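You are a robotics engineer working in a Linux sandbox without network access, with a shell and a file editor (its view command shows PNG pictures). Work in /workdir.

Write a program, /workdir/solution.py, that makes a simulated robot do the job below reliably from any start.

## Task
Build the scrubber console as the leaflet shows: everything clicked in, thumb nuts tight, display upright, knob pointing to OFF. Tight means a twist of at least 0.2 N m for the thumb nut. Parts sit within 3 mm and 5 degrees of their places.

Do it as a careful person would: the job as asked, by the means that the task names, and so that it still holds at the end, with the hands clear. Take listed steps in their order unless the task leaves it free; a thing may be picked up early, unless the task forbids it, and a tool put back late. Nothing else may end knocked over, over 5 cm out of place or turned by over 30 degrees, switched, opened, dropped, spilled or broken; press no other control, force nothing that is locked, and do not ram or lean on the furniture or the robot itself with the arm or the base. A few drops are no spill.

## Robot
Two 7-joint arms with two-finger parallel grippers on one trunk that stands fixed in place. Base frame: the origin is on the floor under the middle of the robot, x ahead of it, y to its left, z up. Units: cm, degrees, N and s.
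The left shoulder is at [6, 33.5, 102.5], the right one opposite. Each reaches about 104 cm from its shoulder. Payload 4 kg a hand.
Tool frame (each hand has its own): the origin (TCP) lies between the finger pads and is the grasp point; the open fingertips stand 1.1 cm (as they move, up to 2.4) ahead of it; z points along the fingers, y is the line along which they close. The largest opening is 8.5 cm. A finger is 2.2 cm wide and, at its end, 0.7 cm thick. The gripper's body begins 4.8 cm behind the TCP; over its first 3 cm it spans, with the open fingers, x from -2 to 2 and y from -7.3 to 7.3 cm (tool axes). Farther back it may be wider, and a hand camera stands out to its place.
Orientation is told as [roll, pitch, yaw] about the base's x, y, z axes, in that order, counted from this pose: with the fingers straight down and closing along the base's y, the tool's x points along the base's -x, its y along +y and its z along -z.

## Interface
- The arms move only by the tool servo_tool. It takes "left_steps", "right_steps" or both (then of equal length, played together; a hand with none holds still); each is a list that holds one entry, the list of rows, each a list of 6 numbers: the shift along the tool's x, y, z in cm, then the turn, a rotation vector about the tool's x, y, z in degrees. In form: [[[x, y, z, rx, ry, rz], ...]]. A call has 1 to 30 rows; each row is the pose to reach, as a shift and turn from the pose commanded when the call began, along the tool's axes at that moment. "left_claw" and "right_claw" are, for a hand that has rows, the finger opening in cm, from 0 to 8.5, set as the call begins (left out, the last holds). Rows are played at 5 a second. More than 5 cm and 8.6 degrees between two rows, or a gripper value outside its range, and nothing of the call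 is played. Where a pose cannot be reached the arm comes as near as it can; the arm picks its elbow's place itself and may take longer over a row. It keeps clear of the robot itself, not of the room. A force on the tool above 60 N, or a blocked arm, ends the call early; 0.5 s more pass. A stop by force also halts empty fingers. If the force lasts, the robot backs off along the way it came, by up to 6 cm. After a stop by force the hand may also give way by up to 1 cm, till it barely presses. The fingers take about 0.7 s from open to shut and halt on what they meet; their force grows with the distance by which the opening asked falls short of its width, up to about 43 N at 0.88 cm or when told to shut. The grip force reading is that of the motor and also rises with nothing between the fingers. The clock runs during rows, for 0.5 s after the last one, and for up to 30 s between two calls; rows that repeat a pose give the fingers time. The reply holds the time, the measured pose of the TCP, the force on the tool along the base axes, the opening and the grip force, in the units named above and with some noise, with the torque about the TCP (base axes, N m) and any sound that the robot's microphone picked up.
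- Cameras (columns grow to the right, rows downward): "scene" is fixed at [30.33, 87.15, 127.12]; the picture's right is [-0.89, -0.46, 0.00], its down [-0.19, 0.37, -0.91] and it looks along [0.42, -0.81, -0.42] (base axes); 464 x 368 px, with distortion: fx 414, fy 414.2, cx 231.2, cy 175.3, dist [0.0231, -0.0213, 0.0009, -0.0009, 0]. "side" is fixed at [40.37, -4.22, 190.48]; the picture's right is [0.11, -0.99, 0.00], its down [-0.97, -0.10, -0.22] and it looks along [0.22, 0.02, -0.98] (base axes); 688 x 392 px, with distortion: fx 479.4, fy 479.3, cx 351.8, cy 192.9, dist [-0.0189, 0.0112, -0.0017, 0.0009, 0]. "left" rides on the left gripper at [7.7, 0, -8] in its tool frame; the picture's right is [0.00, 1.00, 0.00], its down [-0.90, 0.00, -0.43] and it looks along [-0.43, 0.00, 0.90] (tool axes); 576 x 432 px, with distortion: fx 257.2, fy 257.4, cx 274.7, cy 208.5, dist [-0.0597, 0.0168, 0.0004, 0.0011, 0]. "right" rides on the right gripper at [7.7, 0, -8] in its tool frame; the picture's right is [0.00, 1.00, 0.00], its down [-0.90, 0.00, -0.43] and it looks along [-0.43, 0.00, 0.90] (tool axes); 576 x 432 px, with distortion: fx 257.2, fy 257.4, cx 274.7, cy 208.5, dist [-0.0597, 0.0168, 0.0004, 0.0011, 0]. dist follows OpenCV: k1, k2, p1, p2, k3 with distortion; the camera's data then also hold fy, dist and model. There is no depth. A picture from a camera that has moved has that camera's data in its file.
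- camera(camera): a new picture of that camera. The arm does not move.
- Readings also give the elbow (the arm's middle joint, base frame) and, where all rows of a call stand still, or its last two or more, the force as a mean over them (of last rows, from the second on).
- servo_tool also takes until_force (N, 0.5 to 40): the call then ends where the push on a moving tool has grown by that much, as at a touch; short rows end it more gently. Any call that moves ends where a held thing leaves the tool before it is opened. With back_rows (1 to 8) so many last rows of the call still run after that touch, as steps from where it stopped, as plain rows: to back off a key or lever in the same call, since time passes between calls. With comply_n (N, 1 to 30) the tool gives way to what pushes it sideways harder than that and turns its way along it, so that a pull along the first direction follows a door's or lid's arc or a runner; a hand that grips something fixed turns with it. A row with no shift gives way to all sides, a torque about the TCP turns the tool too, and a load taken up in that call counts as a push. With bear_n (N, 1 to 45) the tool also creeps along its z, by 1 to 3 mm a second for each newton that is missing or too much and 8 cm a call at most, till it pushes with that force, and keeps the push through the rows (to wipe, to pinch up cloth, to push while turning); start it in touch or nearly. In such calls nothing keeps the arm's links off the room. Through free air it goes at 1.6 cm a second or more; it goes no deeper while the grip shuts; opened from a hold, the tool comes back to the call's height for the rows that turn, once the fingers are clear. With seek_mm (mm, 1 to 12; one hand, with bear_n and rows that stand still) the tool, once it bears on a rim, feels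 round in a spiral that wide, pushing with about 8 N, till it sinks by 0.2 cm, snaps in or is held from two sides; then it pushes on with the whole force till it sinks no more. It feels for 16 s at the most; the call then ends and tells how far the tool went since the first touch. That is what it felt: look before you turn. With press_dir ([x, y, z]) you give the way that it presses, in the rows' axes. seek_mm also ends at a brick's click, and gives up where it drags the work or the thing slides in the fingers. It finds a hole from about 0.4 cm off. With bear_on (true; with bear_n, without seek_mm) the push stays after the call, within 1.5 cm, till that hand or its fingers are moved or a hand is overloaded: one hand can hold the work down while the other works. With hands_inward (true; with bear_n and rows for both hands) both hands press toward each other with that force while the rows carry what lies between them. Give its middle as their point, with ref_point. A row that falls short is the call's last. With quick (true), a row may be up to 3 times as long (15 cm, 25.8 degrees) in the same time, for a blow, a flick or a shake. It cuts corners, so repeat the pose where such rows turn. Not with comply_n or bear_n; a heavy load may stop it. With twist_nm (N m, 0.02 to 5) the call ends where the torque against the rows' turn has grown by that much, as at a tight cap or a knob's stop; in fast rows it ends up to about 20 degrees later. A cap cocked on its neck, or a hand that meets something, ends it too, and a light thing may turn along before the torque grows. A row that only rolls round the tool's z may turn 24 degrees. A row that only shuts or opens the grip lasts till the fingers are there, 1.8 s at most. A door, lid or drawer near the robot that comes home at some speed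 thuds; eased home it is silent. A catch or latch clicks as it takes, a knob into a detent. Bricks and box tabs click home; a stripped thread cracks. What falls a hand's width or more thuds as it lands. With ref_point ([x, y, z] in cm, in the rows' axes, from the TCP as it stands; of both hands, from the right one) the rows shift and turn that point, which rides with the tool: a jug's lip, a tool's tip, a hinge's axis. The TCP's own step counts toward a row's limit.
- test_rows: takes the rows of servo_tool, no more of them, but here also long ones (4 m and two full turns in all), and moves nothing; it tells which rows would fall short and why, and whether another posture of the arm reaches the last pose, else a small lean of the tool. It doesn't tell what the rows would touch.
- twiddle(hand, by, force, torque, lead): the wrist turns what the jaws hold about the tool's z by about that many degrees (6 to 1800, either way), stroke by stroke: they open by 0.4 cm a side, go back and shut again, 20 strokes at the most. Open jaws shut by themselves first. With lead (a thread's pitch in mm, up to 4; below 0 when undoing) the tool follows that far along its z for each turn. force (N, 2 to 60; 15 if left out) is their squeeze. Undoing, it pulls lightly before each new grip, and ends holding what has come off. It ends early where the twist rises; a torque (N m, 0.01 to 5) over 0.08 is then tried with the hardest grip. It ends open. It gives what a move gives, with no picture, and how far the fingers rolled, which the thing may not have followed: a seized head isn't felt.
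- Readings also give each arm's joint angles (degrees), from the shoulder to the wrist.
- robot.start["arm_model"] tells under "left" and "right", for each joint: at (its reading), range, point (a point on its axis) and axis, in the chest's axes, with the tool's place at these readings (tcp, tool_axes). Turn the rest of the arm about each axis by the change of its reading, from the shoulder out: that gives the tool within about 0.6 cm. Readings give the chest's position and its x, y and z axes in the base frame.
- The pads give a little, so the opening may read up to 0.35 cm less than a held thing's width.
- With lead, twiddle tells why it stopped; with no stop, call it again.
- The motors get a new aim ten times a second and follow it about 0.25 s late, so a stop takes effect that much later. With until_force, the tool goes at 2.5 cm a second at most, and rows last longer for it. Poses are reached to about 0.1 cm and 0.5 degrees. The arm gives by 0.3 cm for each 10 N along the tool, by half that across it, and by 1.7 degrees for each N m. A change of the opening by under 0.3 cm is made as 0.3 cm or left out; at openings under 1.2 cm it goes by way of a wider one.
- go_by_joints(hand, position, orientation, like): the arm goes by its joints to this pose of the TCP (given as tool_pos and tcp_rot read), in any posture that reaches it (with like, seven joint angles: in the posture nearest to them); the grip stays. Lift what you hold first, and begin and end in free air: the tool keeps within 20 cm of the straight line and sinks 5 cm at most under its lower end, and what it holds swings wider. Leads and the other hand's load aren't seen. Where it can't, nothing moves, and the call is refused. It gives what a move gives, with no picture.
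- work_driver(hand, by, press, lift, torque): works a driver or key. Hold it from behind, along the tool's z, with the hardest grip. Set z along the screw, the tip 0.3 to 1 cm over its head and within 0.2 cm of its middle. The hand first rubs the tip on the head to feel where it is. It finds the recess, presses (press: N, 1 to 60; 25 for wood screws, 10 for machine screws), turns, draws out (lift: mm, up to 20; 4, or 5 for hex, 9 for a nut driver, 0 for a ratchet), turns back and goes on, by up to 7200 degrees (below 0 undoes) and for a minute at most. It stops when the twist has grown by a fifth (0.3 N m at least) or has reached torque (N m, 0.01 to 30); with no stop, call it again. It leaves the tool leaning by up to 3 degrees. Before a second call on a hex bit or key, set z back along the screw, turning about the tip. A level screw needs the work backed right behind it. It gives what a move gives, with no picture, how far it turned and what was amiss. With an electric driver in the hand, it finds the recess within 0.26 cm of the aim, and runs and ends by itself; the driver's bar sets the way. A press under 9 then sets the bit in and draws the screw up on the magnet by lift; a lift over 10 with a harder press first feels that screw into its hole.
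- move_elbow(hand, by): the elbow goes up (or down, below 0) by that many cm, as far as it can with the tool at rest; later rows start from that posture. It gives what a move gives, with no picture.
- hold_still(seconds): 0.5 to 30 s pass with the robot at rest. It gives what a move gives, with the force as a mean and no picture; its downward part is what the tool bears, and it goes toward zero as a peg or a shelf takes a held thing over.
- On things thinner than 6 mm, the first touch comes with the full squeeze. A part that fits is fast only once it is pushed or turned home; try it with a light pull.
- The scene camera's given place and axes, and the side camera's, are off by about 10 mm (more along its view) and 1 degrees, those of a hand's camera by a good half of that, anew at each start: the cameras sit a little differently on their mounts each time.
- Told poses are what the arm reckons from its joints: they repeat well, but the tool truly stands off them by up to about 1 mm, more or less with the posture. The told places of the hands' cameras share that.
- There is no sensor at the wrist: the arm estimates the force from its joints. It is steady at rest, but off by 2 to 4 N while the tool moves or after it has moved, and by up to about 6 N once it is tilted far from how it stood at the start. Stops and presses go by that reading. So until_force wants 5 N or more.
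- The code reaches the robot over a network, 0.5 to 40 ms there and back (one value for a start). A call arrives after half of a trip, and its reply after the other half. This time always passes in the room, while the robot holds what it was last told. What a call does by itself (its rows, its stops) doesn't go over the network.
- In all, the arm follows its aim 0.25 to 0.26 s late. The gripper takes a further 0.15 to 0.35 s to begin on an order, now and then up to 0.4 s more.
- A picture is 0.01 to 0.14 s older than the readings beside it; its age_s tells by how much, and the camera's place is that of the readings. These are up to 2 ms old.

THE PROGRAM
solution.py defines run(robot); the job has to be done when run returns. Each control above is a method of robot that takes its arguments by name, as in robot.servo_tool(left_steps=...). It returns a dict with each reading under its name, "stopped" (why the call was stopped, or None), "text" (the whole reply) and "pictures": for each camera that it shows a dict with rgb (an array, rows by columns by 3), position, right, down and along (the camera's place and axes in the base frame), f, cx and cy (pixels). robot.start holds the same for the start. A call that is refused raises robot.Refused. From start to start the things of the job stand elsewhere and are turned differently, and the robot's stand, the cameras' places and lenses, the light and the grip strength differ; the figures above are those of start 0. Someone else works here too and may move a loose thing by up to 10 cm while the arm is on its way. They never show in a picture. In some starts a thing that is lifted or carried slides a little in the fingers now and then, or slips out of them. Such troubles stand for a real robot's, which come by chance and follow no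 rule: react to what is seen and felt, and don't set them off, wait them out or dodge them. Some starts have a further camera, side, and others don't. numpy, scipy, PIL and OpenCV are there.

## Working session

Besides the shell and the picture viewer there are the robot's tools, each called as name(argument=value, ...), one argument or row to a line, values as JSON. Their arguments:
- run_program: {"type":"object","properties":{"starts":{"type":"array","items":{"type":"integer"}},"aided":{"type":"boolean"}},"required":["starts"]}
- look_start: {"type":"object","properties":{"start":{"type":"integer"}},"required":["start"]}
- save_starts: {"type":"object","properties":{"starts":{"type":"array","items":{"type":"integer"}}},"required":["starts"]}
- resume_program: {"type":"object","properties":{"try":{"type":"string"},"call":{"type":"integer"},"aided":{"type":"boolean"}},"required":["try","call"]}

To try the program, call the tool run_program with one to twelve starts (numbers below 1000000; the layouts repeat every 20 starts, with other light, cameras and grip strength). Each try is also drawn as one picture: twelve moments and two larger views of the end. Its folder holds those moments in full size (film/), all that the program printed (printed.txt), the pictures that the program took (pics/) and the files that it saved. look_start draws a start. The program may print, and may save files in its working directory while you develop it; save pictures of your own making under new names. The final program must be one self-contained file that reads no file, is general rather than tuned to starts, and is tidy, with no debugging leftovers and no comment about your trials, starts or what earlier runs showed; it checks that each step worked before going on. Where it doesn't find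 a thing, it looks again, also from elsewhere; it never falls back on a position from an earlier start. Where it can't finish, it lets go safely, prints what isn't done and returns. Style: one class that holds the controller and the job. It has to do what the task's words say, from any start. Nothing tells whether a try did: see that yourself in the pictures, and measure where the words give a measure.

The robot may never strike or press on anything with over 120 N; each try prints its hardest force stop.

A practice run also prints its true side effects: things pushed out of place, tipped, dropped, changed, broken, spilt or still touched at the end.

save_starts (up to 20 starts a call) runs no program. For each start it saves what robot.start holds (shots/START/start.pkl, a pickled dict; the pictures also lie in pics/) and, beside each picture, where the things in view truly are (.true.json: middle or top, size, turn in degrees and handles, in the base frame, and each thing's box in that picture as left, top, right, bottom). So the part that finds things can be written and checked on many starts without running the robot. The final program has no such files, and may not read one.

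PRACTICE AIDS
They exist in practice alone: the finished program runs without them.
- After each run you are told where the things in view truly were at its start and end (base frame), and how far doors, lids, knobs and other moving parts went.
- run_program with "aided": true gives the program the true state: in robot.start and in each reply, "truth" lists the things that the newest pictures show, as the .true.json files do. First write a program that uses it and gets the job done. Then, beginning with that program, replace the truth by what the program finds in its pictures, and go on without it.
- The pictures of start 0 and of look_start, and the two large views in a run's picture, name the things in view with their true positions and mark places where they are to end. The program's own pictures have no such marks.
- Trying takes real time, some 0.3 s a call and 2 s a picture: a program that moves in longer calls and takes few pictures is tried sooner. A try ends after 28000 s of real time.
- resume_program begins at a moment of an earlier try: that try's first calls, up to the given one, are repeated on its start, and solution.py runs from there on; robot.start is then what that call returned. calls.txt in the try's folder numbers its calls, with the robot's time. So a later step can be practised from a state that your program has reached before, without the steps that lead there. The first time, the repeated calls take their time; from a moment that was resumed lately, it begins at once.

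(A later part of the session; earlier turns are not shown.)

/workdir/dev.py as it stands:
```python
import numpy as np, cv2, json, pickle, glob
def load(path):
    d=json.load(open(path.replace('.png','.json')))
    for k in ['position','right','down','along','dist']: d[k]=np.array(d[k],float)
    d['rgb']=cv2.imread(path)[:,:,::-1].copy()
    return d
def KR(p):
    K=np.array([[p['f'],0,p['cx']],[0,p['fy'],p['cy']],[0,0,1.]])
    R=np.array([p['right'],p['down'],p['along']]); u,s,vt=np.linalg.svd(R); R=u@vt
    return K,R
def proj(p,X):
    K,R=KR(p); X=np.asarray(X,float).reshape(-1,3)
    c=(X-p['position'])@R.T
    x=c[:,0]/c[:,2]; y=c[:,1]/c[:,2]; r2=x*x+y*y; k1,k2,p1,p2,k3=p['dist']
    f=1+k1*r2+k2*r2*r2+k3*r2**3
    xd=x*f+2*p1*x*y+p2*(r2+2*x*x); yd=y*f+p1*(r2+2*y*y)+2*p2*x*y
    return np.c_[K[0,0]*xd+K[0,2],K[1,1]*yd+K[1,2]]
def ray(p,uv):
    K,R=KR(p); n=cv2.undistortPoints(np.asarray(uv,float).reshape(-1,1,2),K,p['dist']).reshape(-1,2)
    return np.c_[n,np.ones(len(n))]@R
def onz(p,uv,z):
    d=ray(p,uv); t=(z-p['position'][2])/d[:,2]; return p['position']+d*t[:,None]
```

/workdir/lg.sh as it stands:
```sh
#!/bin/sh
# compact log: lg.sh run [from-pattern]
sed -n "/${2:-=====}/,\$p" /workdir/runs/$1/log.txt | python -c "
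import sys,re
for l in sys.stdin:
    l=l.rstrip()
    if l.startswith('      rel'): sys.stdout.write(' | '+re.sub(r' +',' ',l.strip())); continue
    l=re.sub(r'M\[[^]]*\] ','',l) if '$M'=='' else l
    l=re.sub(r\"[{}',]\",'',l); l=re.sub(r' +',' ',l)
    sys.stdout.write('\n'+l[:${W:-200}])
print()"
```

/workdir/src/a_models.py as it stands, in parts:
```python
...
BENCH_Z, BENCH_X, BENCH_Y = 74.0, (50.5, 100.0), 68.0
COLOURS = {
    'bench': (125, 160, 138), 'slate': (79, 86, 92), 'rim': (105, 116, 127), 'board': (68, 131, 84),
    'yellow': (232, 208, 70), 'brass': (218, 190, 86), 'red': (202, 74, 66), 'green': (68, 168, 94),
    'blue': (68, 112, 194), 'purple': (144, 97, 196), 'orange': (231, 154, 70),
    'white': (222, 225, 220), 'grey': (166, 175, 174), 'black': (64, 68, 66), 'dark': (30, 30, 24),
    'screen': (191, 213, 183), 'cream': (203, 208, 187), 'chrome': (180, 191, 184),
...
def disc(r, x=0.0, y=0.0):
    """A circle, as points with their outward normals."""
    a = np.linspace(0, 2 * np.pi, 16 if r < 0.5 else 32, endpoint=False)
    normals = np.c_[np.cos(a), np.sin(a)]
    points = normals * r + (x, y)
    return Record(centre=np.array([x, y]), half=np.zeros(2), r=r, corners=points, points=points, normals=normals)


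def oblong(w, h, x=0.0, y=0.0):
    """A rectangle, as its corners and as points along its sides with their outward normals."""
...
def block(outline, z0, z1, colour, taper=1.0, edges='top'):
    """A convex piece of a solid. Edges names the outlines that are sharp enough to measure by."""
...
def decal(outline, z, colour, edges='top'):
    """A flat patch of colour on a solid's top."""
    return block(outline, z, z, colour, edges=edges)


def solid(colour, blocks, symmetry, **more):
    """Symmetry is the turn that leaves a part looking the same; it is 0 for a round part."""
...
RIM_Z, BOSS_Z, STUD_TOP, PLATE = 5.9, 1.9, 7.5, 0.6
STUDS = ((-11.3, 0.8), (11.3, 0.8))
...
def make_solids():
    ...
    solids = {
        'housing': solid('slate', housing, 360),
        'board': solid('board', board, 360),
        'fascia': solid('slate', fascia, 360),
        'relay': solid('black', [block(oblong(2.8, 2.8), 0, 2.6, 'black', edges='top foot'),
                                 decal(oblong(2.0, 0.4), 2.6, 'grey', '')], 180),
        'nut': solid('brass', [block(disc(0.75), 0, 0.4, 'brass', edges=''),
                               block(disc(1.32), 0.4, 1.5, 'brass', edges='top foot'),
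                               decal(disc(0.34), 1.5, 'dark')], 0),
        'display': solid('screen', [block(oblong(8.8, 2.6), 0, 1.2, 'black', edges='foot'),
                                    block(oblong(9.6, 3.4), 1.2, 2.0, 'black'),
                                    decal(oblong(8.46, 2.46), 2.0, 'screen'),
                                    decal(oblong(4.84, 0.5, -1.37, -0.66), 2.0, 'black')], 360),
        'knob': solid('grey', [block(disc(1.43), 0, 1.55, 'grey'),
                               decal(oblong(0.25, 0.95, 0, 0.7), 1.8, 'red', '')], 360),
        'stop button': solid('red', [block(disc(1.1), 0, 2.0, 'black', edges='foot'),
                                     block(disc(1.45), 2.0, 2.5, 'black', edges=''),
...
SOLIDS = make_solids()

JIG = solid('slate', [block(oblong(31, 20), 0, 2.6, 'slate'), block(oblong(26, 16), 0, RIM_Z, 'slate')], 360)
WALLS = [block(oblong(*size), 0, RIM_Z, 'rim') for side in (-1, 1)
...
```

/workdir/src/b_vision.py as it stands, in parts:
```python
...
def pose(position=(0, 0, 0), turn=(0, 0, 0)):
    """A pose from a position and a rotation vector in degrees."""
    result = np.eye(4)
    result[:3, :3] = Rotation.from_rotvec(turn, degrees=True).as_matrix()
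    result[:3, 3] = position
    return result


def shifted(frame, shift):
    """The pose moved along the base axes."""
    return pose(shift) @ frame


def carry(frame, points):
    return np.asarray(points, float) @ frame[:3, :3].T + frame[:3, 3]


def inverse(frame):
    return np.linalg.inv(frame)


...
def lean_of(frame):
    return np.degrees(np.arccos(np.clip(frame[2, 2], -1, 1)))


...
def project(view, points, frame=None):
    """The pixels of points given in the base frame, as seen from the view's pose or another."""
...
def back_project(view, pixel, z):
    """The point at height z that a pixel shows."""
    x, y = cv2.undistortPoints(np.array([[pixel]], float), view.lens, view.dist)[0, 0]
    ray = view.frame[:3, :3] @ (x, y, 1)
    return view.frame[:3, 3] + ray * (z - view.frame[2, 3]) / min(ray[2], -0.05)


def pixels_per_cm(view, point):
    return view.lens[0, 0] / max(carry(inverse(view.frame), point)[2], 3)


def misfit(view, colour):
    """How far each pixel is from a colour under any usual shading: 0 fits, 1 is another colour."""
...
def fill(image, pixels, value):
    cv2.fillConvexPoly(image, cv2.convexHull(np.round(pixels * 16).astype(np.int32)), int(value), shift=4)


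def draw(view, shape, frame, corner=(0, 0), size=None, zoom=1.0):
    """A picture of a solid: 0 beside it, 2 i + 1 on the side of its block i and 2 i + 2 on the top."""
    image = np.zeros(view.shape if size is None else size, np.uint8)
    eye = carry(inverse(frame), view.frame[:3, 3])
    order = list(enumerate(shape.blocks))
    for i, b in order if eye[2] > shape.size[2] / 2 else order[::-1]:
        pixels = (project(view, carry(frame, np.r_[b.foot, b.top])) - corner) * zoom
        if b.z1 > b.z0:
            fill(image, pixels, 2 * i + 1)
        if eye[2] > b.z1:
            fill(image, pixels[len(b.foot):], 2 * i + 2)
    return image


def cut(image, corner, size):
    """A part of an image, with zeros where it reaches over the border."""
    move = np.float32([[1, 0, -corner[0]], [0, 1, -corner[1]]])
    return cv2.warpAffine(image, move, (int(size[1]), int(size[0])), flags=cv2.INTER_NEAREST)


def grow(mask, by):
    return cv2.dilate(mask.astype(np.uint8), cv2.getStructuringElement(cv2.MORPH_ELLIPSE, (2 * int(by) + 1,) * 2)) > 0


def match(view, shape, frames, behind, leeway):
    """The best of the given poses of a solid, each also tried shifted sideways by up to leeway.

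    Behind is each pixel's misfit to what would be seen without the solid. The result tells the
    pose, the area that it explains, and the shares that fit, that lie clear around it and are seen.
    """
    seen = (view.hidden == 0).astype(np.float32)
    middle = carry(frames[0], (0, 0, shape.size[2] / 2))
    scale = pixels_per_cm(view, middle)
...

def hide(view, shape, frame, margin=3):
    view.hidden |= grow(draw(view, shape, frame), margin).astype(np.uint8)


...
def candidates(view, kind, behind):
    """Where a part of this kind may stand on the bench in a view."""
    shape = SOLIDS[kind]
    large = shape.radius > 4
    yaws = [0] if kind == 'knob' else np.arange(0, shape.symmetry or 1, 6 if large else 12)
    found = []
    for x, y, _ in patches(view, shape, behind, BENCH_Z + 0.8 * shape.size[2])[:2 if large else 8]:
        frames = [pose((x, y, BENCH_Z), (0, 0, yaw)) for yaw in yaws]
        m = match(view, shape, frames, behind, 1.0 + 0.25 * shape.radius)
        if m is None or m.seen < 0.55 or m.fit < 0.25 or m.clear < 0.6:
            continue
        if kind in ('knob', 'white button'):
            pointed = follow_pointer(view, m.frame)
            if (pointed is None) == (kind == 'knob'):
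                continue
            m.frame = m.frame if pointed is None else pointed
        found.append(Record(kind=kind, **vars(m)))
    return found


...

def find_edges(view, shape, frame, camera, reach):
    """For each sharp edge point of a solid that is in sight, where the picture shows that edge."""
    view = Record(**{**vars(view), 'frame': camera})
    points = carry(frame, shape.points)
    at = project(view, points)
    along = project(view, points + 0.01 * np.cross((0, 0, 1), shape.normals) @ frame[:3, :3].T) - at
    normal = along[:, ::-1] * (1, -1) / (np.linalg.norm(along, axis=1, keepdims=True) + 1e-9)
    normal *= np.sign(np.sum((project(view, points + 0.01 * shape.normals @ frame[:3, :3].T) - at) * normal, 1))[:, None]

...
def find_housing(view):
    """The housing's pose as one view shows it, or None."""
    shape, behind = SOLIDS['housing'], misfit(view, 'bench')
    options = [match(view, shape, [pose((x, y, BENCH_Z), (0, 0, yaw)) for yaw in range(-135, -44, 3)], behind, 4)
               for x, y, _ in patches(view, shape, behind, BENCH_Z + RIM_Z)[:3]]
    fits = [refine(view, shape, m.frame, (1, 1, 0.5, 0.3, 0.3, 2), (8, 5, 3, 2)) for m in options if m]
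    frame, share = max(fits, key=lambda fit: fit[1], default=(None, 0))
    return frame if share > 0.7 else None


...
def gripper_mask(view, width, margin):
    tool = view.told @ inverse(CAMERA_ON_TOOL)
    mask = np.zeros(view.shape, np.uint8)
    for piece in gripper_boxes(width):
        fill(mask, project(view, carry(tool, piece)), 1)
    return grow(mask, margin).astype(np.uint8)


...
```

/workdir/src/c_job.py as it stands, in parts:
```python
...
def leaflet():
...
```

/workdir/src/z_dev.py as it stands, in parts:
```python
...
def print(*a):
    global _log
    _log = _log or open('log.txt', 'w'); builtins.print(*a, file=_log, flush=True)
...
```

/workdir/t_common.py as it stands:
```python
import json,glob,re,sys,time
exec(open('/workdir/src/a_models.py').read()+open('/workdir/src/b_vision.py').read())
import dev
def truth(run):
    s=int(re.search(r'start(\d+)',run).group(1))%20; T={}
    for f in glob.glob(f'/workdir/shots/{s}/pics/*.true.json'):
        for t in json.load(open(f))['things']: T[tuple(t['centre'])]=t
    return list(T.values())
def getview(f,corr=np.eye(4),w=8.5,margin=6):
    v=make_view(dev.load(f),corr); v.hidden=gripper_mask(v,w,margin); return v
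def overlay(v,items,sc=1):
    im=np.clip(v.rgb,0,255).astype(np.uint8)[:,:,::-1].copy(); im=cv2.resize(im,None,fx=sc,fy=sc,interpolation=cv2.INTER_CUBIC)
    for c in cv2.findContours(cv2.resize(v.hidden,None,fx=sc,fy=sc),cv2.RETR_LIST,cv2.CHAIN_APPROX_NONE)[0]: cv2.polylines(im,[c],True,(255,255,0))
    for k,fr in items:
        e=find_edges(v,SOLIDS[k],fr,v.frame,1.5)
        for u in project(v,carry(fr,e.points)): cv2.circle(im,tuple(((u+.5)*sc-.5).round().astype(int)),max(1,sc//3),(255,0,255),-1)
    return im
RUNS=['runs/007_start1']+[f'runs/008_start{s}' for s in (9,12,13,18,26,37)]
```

View /workdir/v/jig.png

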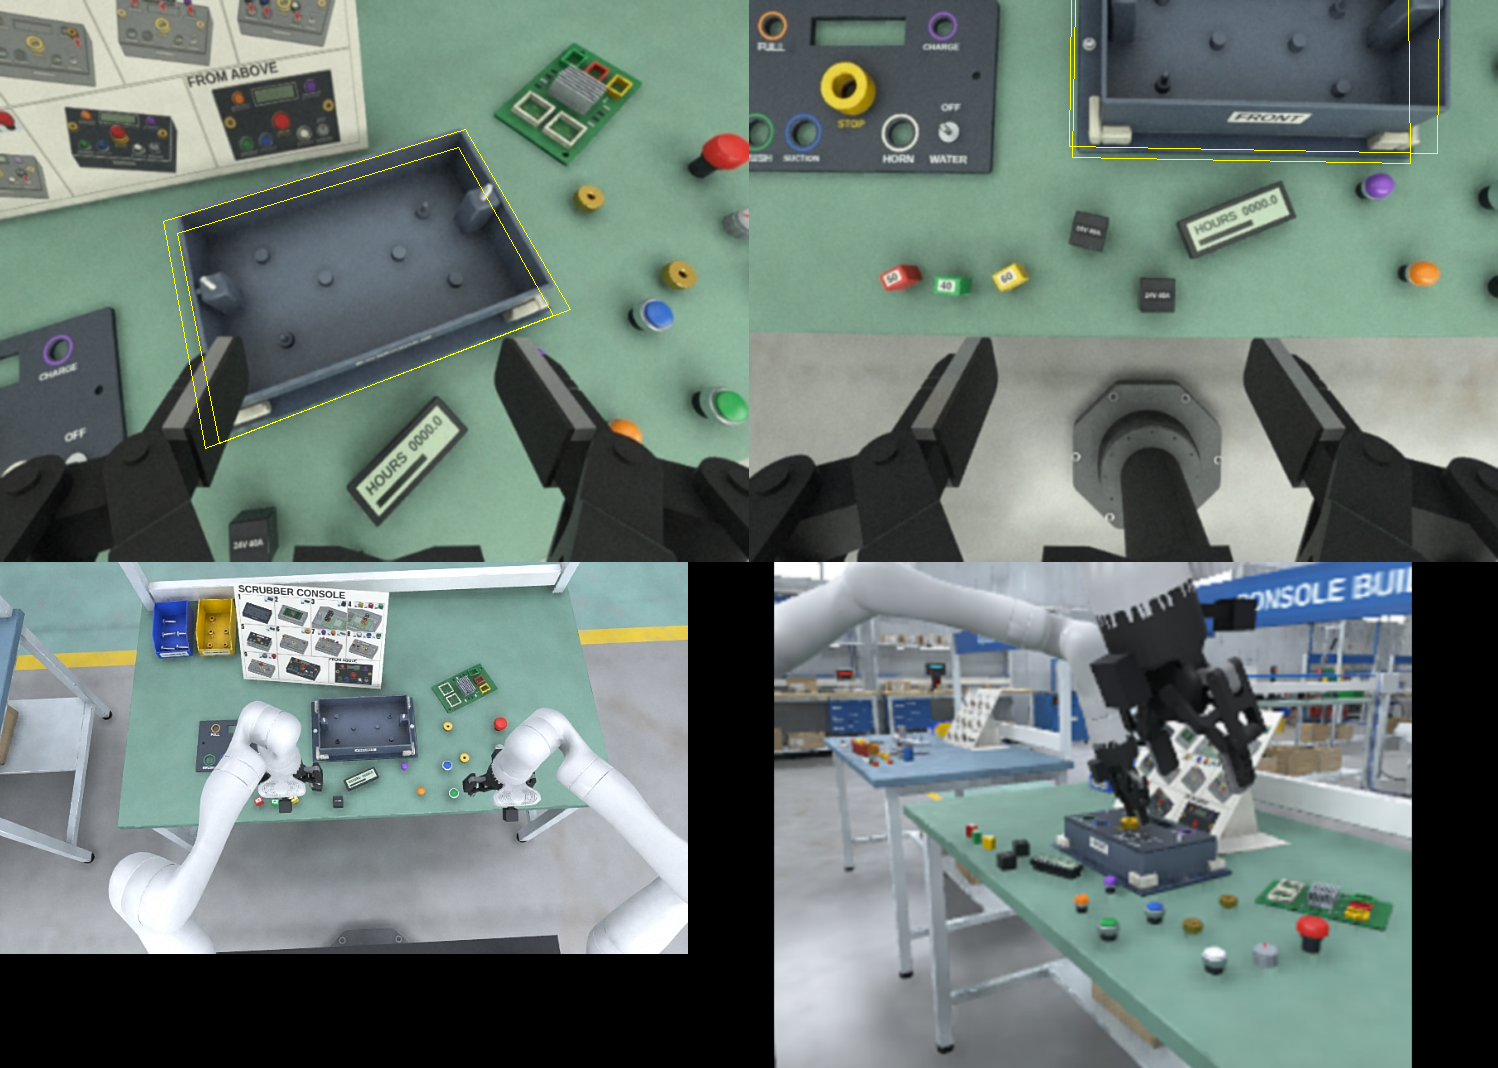

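```bash
cd /workdir && cp -r src src_bak_1020 && python - <<'E'
p='src/a_models.py'; s=open(p).read()
s=s.replace("""                               decal(disc(0.34), 1.5, 'dark')], 0),""","""                               decal(disc(0.34), 1.5, 'dark'), decal(disc(0.34), 0, 'dark', '')], 0),""")
s=s.replace('''    """A flat patch of colour on a solid's top."""''','''    """A flat patch of colour that faces up, or down if it is at the solid's foot."""''')
s=s[:s.index("JIG = solid(")]+'''JIG = solid('slate', [block(oblong(31, 19.6), 0, 0.8, 'slate')]
            + [block(oblong(4, 4, 12.4 * i, 7.4 * j), 0.8, 2.5, 'cream') for i in (-1, 1) for j in (-1, 1)]
            + [block(oblong(26, 16), 0.8, 1.2, 'slate')], 360)
WALLS = solid('slate', [block(oblong(*size), 1.2, RIM_Z, 'slate') for side in (-1, 1)
                        for size in ((26, 0.4, 0, 7.8 * side), (0.4, 16, 12.8 * side, 0), (2, 2, 11.3 * side, 0.8))]
              + [block(disc(0.3, *at), RIM_Z, STUD_TOP, 'chrome') for at in STUDS], 360)
'''
open(p,'w').write(s)

p='src/b_vision.py'; s=open(p).read()
a=s.index("def draw("); b=s.index("def cut(")
s=s[:a]+'''def draw(view, shape, frame, corner=(0, 0), size=None, zoom=1.0):
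    """A picture of a solid: 0 beside it, 2 i + 1 on the side of its block i and 2 i + 2 on an end of that."""
    image = np.zeros(view.shape if size is None else size, np.uint8)
    eye = carry(inverse(frame), view.frame[:3, 3])[2]
    order = list(enumerate(shape.blocks))
    if eye < shape.size[2]:
        order.sort(key=lambda item: -abs(np.clip(eye, item[1].z0, item[1].z1) - eye))
    for i, b in order:
        foot, top = np.split((project(view, carry(frame, np.r_[b.foot, b.top])) - corner) * zoom, 2)
        if b.z1 > b.z0:
            fill(image, np.r_[foot, top], 2 * i + 1)
        if eye > b.z1 > 0:
            fill(image, top, 2 * i + 2)
        elif eye < b.z0 and (b.z1 > b.z0 or b.z0 == 0):
            fill(image, foot, 2 * i + 2)
    return image


'''+s[b:]
a=s.index("def match("); b=s.index("def hide(")
s=s[:a]+'''def unexplained(view, things):
    """Each pixel's misfit to what it should show: the bench, or the last of the (solid, pose) pairs over it."""
    colours, image = list(COLOURS), np.zeros(view.shape, int)
    for shape, frame in things:
        labels = draw(view, shape, frame)
        table = np.array([0] + [colours.index(b.colour) for b in shape.blocks for _ in range(2)])
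        image = np.where(labels > 0, table[labels], image)
    return np.min([np.where(grow(image == i, 2), misfit(view, colours[i]), 1) for i in np.unique(image)], axis=0)


def middle_of(shape, frame):
    return carry(frame, (0, 0, shape.size[2] / 2))


def match(view, shape, frames, behind, leeway):
    """How well each of the given poses of a solid fits, once it is shifted sideways by up to leeway.

    Behind is each pixel's misfit to what would be seen without the solid. Each result tells the
    pose, the area that it explains, and the shares that fit, that lie clear around it and are seen.
    """
    scale = pixels_per_cm(view, middle_of(shape, frames[0]))
    step = max(1, int(shape.radius * scale / 40))
    pad = int(leeway * scale / step) + 1
    outline = np.vstack([project(view, carry(f, shape.corners)) for f in frames])
    corner = np.floor(outline.min(0)).astype(int) - 8
    size = (np.ceil(outline.max(0) + 8 - corner)[::-1] // step + 1).astype(int)
    if max(size) > 400:
        return []
    wide = (size + 2 * pad) * step

    def window(image):
        return cv2.resize(cut(image * (view.hidden == 0), corner - pad * step, wide), tuple(wide[::-1] // step),
                          interpolation=cv2.INTER_AREA)
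    grid = [fft.next_fast_len(int(n), real=True) for n in size + 2 * pad]
    spectra = {c: fft.rfft2(window(behind - misfit(view, c)), grid) for c in {b.colour for b in shape.blocks}}
    masks = {c: np.array([0] + [b.colour == c for b in shape.blocks for _ in range(2)], np.float32) for c in spectra}
    windows = window(np.ones_like(behind)), window(1 - behind)
    results = []
    for frame in frames:
        image = draw(view, shape, frame, corner + (step - 1) / 2, size, 1 / step)
        total = fft.irfft2(sum(spectra[c] * fft.rfft2(masks[c][image], grid).conj() for c in spectra), grid)
        _, top, _, (u, v) = cv2.minMaxLoc(total[:2 * pad + 1, :2 * pad + 1])
        seen, clear = (w[v:v + size[0], u:u + size[1]] for w in windows)
        body, middle = image > 0, middle_of(shape, frame)
        halo = grow(body, 0.45 * scale / step + 1) & ~grow(body, 0.1 * scale / step + 1)
        shift = back_project(view, project(view, middle)[0] + (np.array([u, v]) - pad) * step, middle[2]) - middle
        results.append(Record(frame=shifted(frame, shift), area=top * (step / scale) ** 2,
                              fit=top / max(seen[body].sum(), 1), clear=clear[halo].sum() / max(seen[halo].sum(), 1),
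                              seen=seen[body].sum() / max(body.sum(), 1)))
    return results


def best(matches):
    return max(matches, key=lambda m: m.area, default=None)


def patches(view, shape, colours, behind, z):
    """Points at height z where enough of some colours is seen to be a solid, the best first."""
    mask = (np.min([misfit(view, c) for c in colours], axis=0) < behind - 0.3) & (view.hidden == 0)
    width = np.sqrt(shape.size[0] * shape.size[1]) * view.lens[0, 0] / max(view.frame[2, 3] - z, 8)
    step = max(1, int(width / 10))
    share = cv2.resize(mask.astype(np.float32), None, fx=1 / step, fy=1 / step, interpolation=cv2.INTER_AREA)
    share = cv2.GaussianBlur(share, (0, 0), 0.4 * width / step, borderType=cv2.BORDER_CONSTANT)
    peaks = np.argwhere((share == cv2.dilate(share, np.ones((5, 5)))) & (share > 0.12))
    points = [back_project(view, (np.array([u, v]) + 0.5) * step, z)
              for v, u in sorted(peaks, key=lambda at: -share[tuple(at)])]
    return [p for p in points if BENCH_X[0] < p[0] < BENCH_X[1] and abs(p[1]) < BENCH_Y]


'''+s[b:]
s=s.replace("patches(view, shape, behind, BENCH_Z + 0.8 * shape.size[2])","patches(view, shape, [shape.colour], behind, BENCH_Z + 0.8 * shape.size[2])")
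s=s.replace("m = match(view, shape, frames, behind, 1.0 + 0.25 * shape.radius)","m = best(match(view, shape, frames, behind, 1.0 + 0.25 * shape.radius))")
s=s.replace("""    options = [match(view, shape, [pose((x, y, BENCH_Z), (0, 0, yaw)) for yaw in range(-135, -44, 3)], behind, 4)
               for x, y, _ in patches(view, shape, behind, BENCH_Z + RIM_Z)[:3]]""","""    options = [best(match(view, shape, [pose((x, y, BENCH_Z), (0, 0, yaw)) for yaw in range(-135, -44, 3)], behind, 4))
               for x, y, _ in patches(view, shape, ['slate'], behind, BENCH_Z + RIM_Z)[:3]]""")
s=s.replace("def find_edges(",'''def fallen_poses(shape, point, step):
    """The ways in which a small part may lie after a fall, with its middle at a point; it is upright in the first."""
    if shape.blocks[0].outline.r:
        leans = [(lean, 0, 0) for lean in (0, 36, 72, 90, 125, 180)]
    else:
        leans = [(0, 0, 0), (180, 0, 0), (90, 0, 0), (0, 90, 0) if shape.symmetry < 360 else (-90, 0, 0)]
    frames = []
    for lean in leans:
        period = shape.symmetry if lean[0] in (0, 180) and not lean[1] else 360
        frames += [pose(point, (0, 0, yaw)) @ pose(turn=lean) @ pose((0, 0, -shape.size[2] / 2))
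                   for yaw in np.arange(0, period or 1, step)]
    return frames


def strays(view, shape, behind, z):
    """Where a view shows a small part, however it lies, if its middle is at height z."""
    points = patches(view, shape, {b.colour for b in shape.blocks}, behind, z)[:8]
    found = [best(match(view, shape, fallen_poses(shape, point, 30), behind, 1.5)) for point in points]
    return [m for m in found if m and m.seen > 0.5]


def examine(views, behinds, shape, point):
    """How a small part near a point lies, as some views show it together, and how well that fits."""
    for step, leeway in ((30, 2.5), (10, 1.0)):
        frames = fallen_poses(shape, point, step)
        results = [match(view, shape, frames, behind, leeway) for view, behind in zip(views, behinds)]
        ways = list(zip(*results))
        matches = max(ways, key=lambda way: sum(m.area for m in way))
        rows, sides = [0.1 * np.eye(3)], [0.1 * point]
        for view, m in zip(views, matches):
            ray = middle_of(shape, m.frame) - view.frame[:3, 3]
            rows.append((np.eye(3) - np.outer(ray, ray) / (ray @ ray)) * max(m.area, 0))
            sides.append(rows[-1] @ view.frame[:3, 3])
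        point = np.linalg.lstsq(np.vstack(rows), np.concatenate(sides), rcond=None)[0]
    frame = matches[0].frame
    return shifted(frame, point - middle_of(shape, frame)), np.median([m.fit for m in matches]), ways


def find_edges(''',1)
open(p,'w').write(s)
E
cat > t_fall.py <<'E'
import pickle,glob,sys
exec(open('/workdir/t_common.py').read()); exec(open('/workdir/src/c_job.py').read())
np.set_printoptions(suppress=True,precision=2,linewidth=200)
T=leaflet()
def load(f):
    d=pickle.load(open(f,'rb')); rgb=d['rgb'].astype(np.float32)
    v=Record(rgb=rgb,told=d['told'],frame=d['frame'],lens=d['lens'],dist=d['dist'],shape=rgb.shape[:2],misfits={})
    v.hidden=gripper_mask(v,d['width'],3); d['v']=v
    H=d['housing']; on=lambda c:[(t.shape,H@fr) for t,fr in zip(T,d['frames']) if fr is not None and c(t)]
    d['things']=[(JIG,H)]+on(lambda t:t.kind=='board' or t.carrier=='board')+[(WALLS,H)]+on(lambda t:t.kind=='fascia' or t.carrier=='fascia')
    return d
def cases(pat='runs/024_*'):
    for r in sorted(glob.glob(pat)):
        fs=sorted(glob.glob(r+'/snap_*.pkl')); cur=None
        for f in fs:
            d=load(f)
            if d['what']=='grip':
                if cur: yield r,cur
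                cur=[]
            cur.append(d)
        if cur: yield r,cur
NAMES = {'board': 'relay board', 'fascia': 'console fascia', 'relay': 'plug-in relay', 'fuse': 'cartridge fuse', 'nut': 'thumb nut', 'lens': 'signal lens', 'display': 'hour display', 'button': 'push button', 'knob': 'water knob', 'stop button': 'stop button'}
def true(d,kind,near):
    name = NAMES.get(kind) or NAMES[kind.split()[-1]]
    l=sorted([x for x in d['truth'] if x['name']==name],key=lambda x:np.linalg.norm(np.array(x['centre'])-near))
    return l[0] if l else None
if __name__=='__main__':
  for r,c in cases(sys.argv[1] if len(sys.argv)>1 else 'runs/024_*'):
    kind=c[0]['kind']; sh=SOLIDS[kind]
    if len(c)<4 or sh.radius>6: continue
    ds=c[1:]; ts=[true(d,kind,np.array(ds[-1]['at'][0])) for d in ds]; t=ts[-1]
    if t is None: continue
    keep=[d for d,q in zip(ds,ts) if q and np.linalg.norm(np.array(q['centre'])-t['centre'])<0.15]
    if len(keep)<2: print('moving',kind); continue
    if 'Fascia' or 1:
        for d in keep:
            if int(r.split('start')[-1])%2: d['things']=[x for x in d['things'] if x[0] is not SOLIDS['fascia']]
            else: d['things']=[x for x in d['things'] if x[0] is not SOLIDS['board']]
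    B=[unexplained(d['v'],d['things']) for d in keep]
    t0=time.time(); fr,fit,ways=examine([d['v'] for d in keep],B,sh,np.array(t['centre'])+(0.5,-0.4,0.6))
    by={}
    for w in ways: k=round(lean_of(w[0].frame)); by[k]=max(by.get(k,-9),sum(m.area for m in w))
    top=sorted(by.items(),key=lambda a:-a[1]); err=middle_of(sh,fr)-t['centre']
    bad=abs(lean_of(fr)-t['tilt'])>20 or np.linalg.norm(err)>0.4
    st=strays(keep[0]['v'],sh,B[0],t['centre'][2]); st.sort(key=lambda m:-m.area)
    hit=[i for i,m in enumerate(st) if np.linalg.norm(middle_of(sh,m.frame)-t['centre'])<1]
    print(r[14:],kind,f"z{t['centre'][2]} tilt {t['tilt']} -> {lean_of(fr):.0f} ({top[1][0]}: {top[1][1]/top[0][1]:.2f}) err {np.linalg.norm(err):.2f} fit {fit:.2f}",'BAD' if bad else '', '| stray',hit[:1],*[f'{st[i].fit:.2f}/{st[i].clear:.2f}' for i in hit[:1]])
E
python t_fall.py 2>&1 | sort -k2,3 | cut -c1-120
```

```text
15 blue button z75.4 tilt 72 -> 72 (90: 0.80) err 0.15 fit 0.56  | stray [0] 0.55/0.93
3 blue button z75.2 tilt 180 -> 180 (125: 0.73) err 0.42 fit 0.62 BAD | stray [0] 0.63/0.96
6 blue button z75.2 tilt 180 -> 180 (125: 0.75) err 0.32 fit 0.58  | stray [2] 0.63/0.89
7 blue button z75.2 tilt 180 -> 180 (125: 0.72) err 0.55 fit 0.54 BAD | stray [4] 0.55/0.93
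8 blue button z75.2 tilt 180 -> 180 (125: 0.77) err 0.39 fit 0.61  | stray [1] 0.64/0.93
15 display z75.0 tilt 0 -> 0 (90: 0.24) err 0.10 fit 0.43  | stray [2] 0.38/0.80
3 display z75.0 tilt 0 -> 0 (90: 0.18) err 0.20 fit 0.45  | stray [1] 0.38/0.94
5 display z75.0 tilt 0 -> 0 (90: 0.29) err 0.29 fit 0.44  | stray [3] 0.21/0.71
7 display z75.0 tilt 180 -> 180 (90: 0.66) err 0.25 fit 0.68  | stray [0] 0.58/0.76
8 display z75.0 tilt 0 -> 0 (90: 0.85) err 3.25 fit 0.49 BAD | stray []
6 display z80.7 tilt 0 -> 0 (90: 0.08) err 0.13 fit 0.41  | stray [0] 0.39/0.90
4 display z82.1 tilt 68 -> 90 (180: 0.73) err 2.89 fit 0.11 BAD | stray []
2 display z82.8 tilt 0 -> 0 (180: 0.29) err 0.09 fit 0.39  | stray [1] 0.40/0.91
2 green button z75.2 tilt 180 -> 180 (125: 0.80) err 0.15 fit 0.66  | stray [1] 0.48/0.94
6 green button z75.2 tilt 180 -> 180 (125: 0.74) err 0.64 fit 0.65 BAD | stray [3] 0.70/0.93
8 green button z75.4 tilt 72 -> 72 (90: 0.71) err 0.06 fit 0.45  | stray []
15 green fuse z79.1 tilt 90 -> 90 (180: 0.84) err 0.33 fit 0.79  | stray [0] 0.83/0.54
3 green fuse z74.7 tilt 90 -> 90 (180: 0.85) err 0.21 fit 0.75  | stray [0] 0.75/0.90
5 green fuse z75.1 tilt 73 -> 90 (180: 0.78) err 0.21 fit 0.72  | stray [0] 0.71/0.62
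7 green fuse z75.1 tilt 90 -> 90 (180: 0.96) err 0.15 fit 0.70  | stray []
15 nut z74.7 tilt 180 -> 180 (0: 0.97) err 0.11 fit 0.67  | stray [1] 0.52/0.92
3 nut z74.7 tilt 180 -> 180 (0: 0.99) err 0.14 fit 0.69  | stray [1] 0.67/0.92
7 nut z74.7 tilt 180 -> 180 (0: 0.98) err 0.16 fit 0.69  | stray [1] 0.58/0.92
6 nut z75.0 tilt 38 -> 180 (0: 1.00) err 0.46 fit 0.60 BAD | stray [1] 0.61/0.84
8 nut z75.0 tilt 38 -> 0 (180: 0.98) err 2.23 fit 0.70 BAD | stray []
8 nut z75.0 tilt 38 -> 0 (180: 1.00) err 2.62 fit 0.68 BAD | stray []
2 nut z75.2 tilt 159 -> 180 (0: 0.99) err 0.14 fit 0.67 BAD | stray [1] 0.69/0.86
4 nut z75.5 tilt 119 -> 125 (72: 0.97) err 0.39 fit 0.36  | stray [1] 0.29/0.71
5 nut z76.2 tilt 29 -> 180 (72: 0.99) err 0.25 fit 0.56 BAD | stray [1] 0.63/0.77
4 nut z81.3 tilt 0 -> 180 (0: 0.99) err 0.62 fit 0.75 BAD | stray [0] 0.78/0.91
6 nut z81.3 tilt 0 -> 180 (0: 0.99) err 0.60 fit 0.61 BAD | stray [0] 0.64/0.73
2 nut z81.5 tilt 175 -> 180 (0: 0.98) err 0.14 fit 0.67  | stray [0] 0.68/0.94
2 orange lens z75.1 tilt 90 -> 90 (72: 0.90) err 0.06 fit 0.65  | stray [0] 0.63/0.69
4 orange lens z75.1 tilt 90 -> 72 (90: 1.00) err 0.34 fit 0.54  | stray [1] 0.56/0.85
6 orange lens z75.0 tilt 86 -> 72 (90: 0.98) err 0.11 fit 0.53  | stray [2] 0.43/0.84
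2 purple lens z81.9 tilt 0 -> 0 (36: 0.93) err 0.39 fit 0.73  | stray []
3 purple lens z75.3 tilt 180 -> 180 (125: 0.59) err 0.15 fit 0.46  | stray [2] 0.46/0.92
4 purple lens z81.5 tilt 54 -> 36 (0: 0.73) err 0.32 fit 0.32  | stray []
5 purple lens z76.1 tilt 0 -> 0 (36: 0.92) err 0.18 fit 0.56  | stray []
6 purple lens z75.0 tilt 90 -> 90 (125: 0.92) err 0.21 fit 0.77  | stray [0] 0.70/0.47
7 purple lens z77.5 tilt 90 -> 90 (72: 0.88) err 0.25 fit 0.70  | stray []
8 purple lens z75.1 tilt 90 -> 90 (72: 0.87) err 0.11 fit 0.35  | stray []
15 red fuse z75.2 tilt 180 -> 180 (90: 0.94) err 0.22 fit 0.60  | stray [0] 0.64/0.84
3 red fuse z74.7 tilt 90 -> 90 (180: 0.80) err 0.22 fit 0.68  | stray []
4 red fuse z75.2 tilt 0 -> 0 (180: 0.44) err 0.42 fit 0.41 BAD | stray [0] 0.30/0.79
5 red fuse z75.2 tilt 111 -> 90 (180: 0.78) err 0.22 fit 0.67 BAD | stray [0] 0.66/0.82
6 red fuse z74.7 tilt 90 -> 90 (180: 0.91) err 0.13 fit 0.49  | stray [0] 0.54/0.76
7 red fuse z75.2 tilt 0 -> 0 (180: 0.38) err 0.16 fit 0.35  | stray []
8 red fuse z75.2 tilt 0 -> 0 (180: 0.48) err 0.16 fit 0.40  | stray [0] 0.35/0.91
2 relay z75.3 tilt 0 -> 0 (90: 0.94) err 0.12 fit 0.63  | stray [3] 0.57/0.95
6 relay z75.3 tilt 0 -> 0 (180: 0.93) err 0.17 fit 0.57  | stray [0] 0.58/0.95
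8 relay z75.3 tilt 0 -> 0 (180: 0.97) err 0.15 fit 0.72  | stray [0] 0.70/0.97
3 relay z75.4 tilt 90 -> 90 (180: 0.99) err 0.18 fit 0.78  | stray [1] 0.72/0.94
15 relay z76.6 tilt 90 -> 180 (90: 0.97) err 1.63 fit 0.31 BAD | stray []
5 relay z76.6 tilt 90 -> 180 (90: 0.98) err 2.72 fit 0.29 BAD | stray []
7 relay z77.1 tilt 129 -> 180 (90: 0.96) err 0.50 fit 0.52 BAD | stray [6] 0.53/0.49
15 relay z77.9 tilt 26 -> 180 (90: 0.97) err 2.37 fit 0.47 BAD | stray [5] 0.45/0.46
5 relay z78.5 tilt 0 -> 0 (180: 0.97) err 0.19 fit 0.74  | stray [0] 0.75/0.59
7 relay z78.5 tilt 0 -> 0 (180: 0.96) err 0.06 fit 0.80  | stray [0] 0.77/0.64
4 relay z81.9 tilt 0 -> 90 (180: 0.98) err 3.86 fit 0.11 BAD | stray []
15 stop button z76.4 tilt 151 -> 125 (180: 0.89) err 0.33 fit 0.43 BAD | stray [0] 0.29/0.46
2 stop button z82.6 tilt 0 -> 0 (36: 1.00) err 0.13 fit 0.75  | stray [0] 0.75/0.73
3 stop button z75.6 tilt 72 -> 72 (90: 0.90) err 0.06 fit 0.63  | stray [0] 0.63/0.83
4 stop button z75.6 tilt 72 -> 72 (90: 0.90) err 0.16 fit 0.56  | stray [0] 0.56/0.89
5 stop button z76.1 tilt 0 -> 0 (36: 1.00) err 0.21 fit 0.74  | stray [0] 0.71/0.88
6 stop button z76.0 tilt 180 -> 180 (125: 0.70) err 0.39 fit 0.54  | stray [0] 0.58/0.77
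7 stop button z75.6 tilt 72 -> 72 (90: 0.92) err 0.14 fit 0.58  | stray [1] 0.58/0.94
8 stop button z76.0 tilt 180 -> 180 (125: 0.52) err 0.53 fit 0.54 BAD | stray [0] 0.60/0.84
15 white button z75.2 tilt 0 -> 0 (36: 0.94) err 0.16 fit 0.87  | stray [0] 0.88/0.95
2 white button z81.8 tilt 0 -> 0 (36: 0.97) err 0.14 fit 0.59  | stray [1] 0.60/0.83
3 white button z75.4 tilt 73 -> 90 (72: 0.97) err 0.26 fit 0.54  | stray [2] 0.48/0.70
5 white button z75.5 tilt 90 -> 90 (72: 0.78) err 0.20 fit 0.51  | stray [1] 0.60/0.86
6 white button z75.2 tilt 0 -> 0 (36: 0.93) err 0.24 fit 0.83  | stray []
7 white button z75.4 tilt 72 -> 72 (90: 0.91) err 0.07 fit 0.59  | stray [1] 0.50/0.76
8 white button z75.2 tilt 180 -> 180 (125: 0.74) err 0.30 fit 0.54  | stray [1] 0.53/0.94
15 yellow fuse z75.2 tilt 180 -> 180 (90: 0.93) err 0.48 fit 0.56 BAD | stray [2] 0.58/0.78
2 yellow fuse z74.7 tilt 90 -> 90 (180: 0.83) err 0.10 fit 0.79  | stray [0] 0.72/0.76
3 yellow fuse z77.6 tilt 0 -> 0 (180: 0.60) err 0.32 fit 0.53  | stray [0] 0.53/0.61
4 yellow fuse z75.2 tilt 0 -> 0 (180: 0.59) err 0.24 fit 0.49  | stray [1] 0.45/0.77
5 yellow fuse z77.7 tilt 90 -> 90 (180: 0.82) err 0.28 fit 0.55  | stray [0] 0.58/0.53
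6 yellow fuse z74.7 tilt 90 -> 90 (180: 0.80) err 0.10 fit 0.50  | stray [1] 0.53/0.79
7 yellow fuse z78.4 tilt 0 -> 0 (180: 0.58) err 0.13 fit 0.44  | stray [0] 0.42/0.50
8 yellow fuse z75.2 tilt 0 -> 0 (180: 0.74) err 0.14 fit 0.46  | stray [1] 0.42/0.92
```

```bash
cd /workdir && W=200 ./lg.sh 023_start5 'LOST' | awk '/===== purple/{exit} {print}' | cut -c1-200 | tail -n +1 | grep -E "sight|rel|close|==|TRUE" | head -14; python - <<'E'
import sys; sys.argv=['x']
exec(open('/workdir/t_fall.py').read().split("if __name__")[0])
ims=[];kn=[]
for r,c in cases():
    kind=c[0]['kind']
    if kind=='nut' and len(c)==4:
        for d in c[2:]:
            v=d['v']; t=true(d,kind,np.array(d['at'][0])); u=project(v,t['centre'])[0]; R=int(2*pixels_per_cm(v,t['centre']))
            im=cv2.resize(cut(v.rgb,(u-R).astype(int),(2*R,2*R)),(150,150),interpolation=cv2.INTER_CUBIC)
            im=np.clip(im,0,255).astype(np.uint8)[:,:,::-1].copy(); cv2.putText(im,f"{t['tilt']} z{t['centre'][2]}",(1,10),0,.4,(0,255,255)); ims.append(im)
    if kind=='knob':
        d=c[1]; v=d['v']; im=np.clip(v.rgb,0,255).astype(np.uint8)[:300,88:488,::-1]; kn.append(cv2.resize(im,(375,281)))
while len(ims)%10: ims.append(ims[0]*0)
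cv2.imwrite('v/nuts.png',np.vstack([np.hstack(ims[i:i+10]) for i in range(0,len(ims),10)]+[np.hstack(kn[:4]),np.hstack(kn[4:8])]))
E
```

```text
 TRUE [([76.8 11.2 81.9] -140.0 0) ([70.8 -34.5 74.7] 54.0 180)]
 TRUE [([76.8 11.2 81.9] -140.0 0) ([70.8 -34.5 74.7] 54.0 180)]
 TRUE [([76.8 11.2 81.9] -140.0 0) ([70.8 -34.5 74.7] 54.0 180)]
close nut [ 70.76 -34.47 74. ] yaw -90.0 lean 0.0 true [([70.8 -34.5 74.7] 54.0 180)]
sight nut mid [ 76.73 -11.44 83.77] yaw -139.7 lean 0.2 moved [-0.02 -0.06 0. ] share 0.41 true [([76.7 -11.4 83.8] 4.0 180)] seat off [-0.07 -0.06 0.09]
 #230 366.9 r 5r -> [76.8 -11.38 85.03] F[-0.1 1.3 0.5] w2.69 | rel [0.04 0. 1.39] [ -0.06 -0.25 -49.88]
sight nut mid [ 76.73 -11.45 82.77] yaw -139.7 lean 0.2 moved [0.02 0. 0. ] share 0.35 true [([76.7 -11.4 82.8] 4.0 180)] seat off [-0.05 -0.04 0.09]
 #232 368.1 r 3r -> [76.79 -11.39 85.02] F[-0.2 1.2 0.6] w2.69 | rel [ 0.07 -0.01 1.38] [ -0.06 -0.24 -49.87]
 #233 371.2 r 13r until_force: 6 -> [76.83 -11.37 83.62] F[-1.7 0.0 5.7] w2.69 | rel [ 0.05 0.03 -0.02] [ -0.06 -0.24 -49.87]
 #234 372.4 r 3r -> [76.82 -11.37 83.61] F[-0.4 0.5 8.3] w2.69 | rel [ 0.04 0.03 -0.03] [ 0.09 -0.09 -49.87]
 #235 373.5 r 3r -> [76.83 -11.37 83.62] F[-0.3 0.4 2.5] w2.69 | rel [ 0.04 0.04 -0.02] [ 0.02 -0.17 -49.87]Traceback (most recent call last):
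  File "<string>", line 8, in <module>
    sys.stdout.write('\n'+l[:200])
    ~~~~~~~~~~~~~~~~^^^^^^^^^^^^^^
BrokenPipeError: [Errno 32] Broken pipe
```

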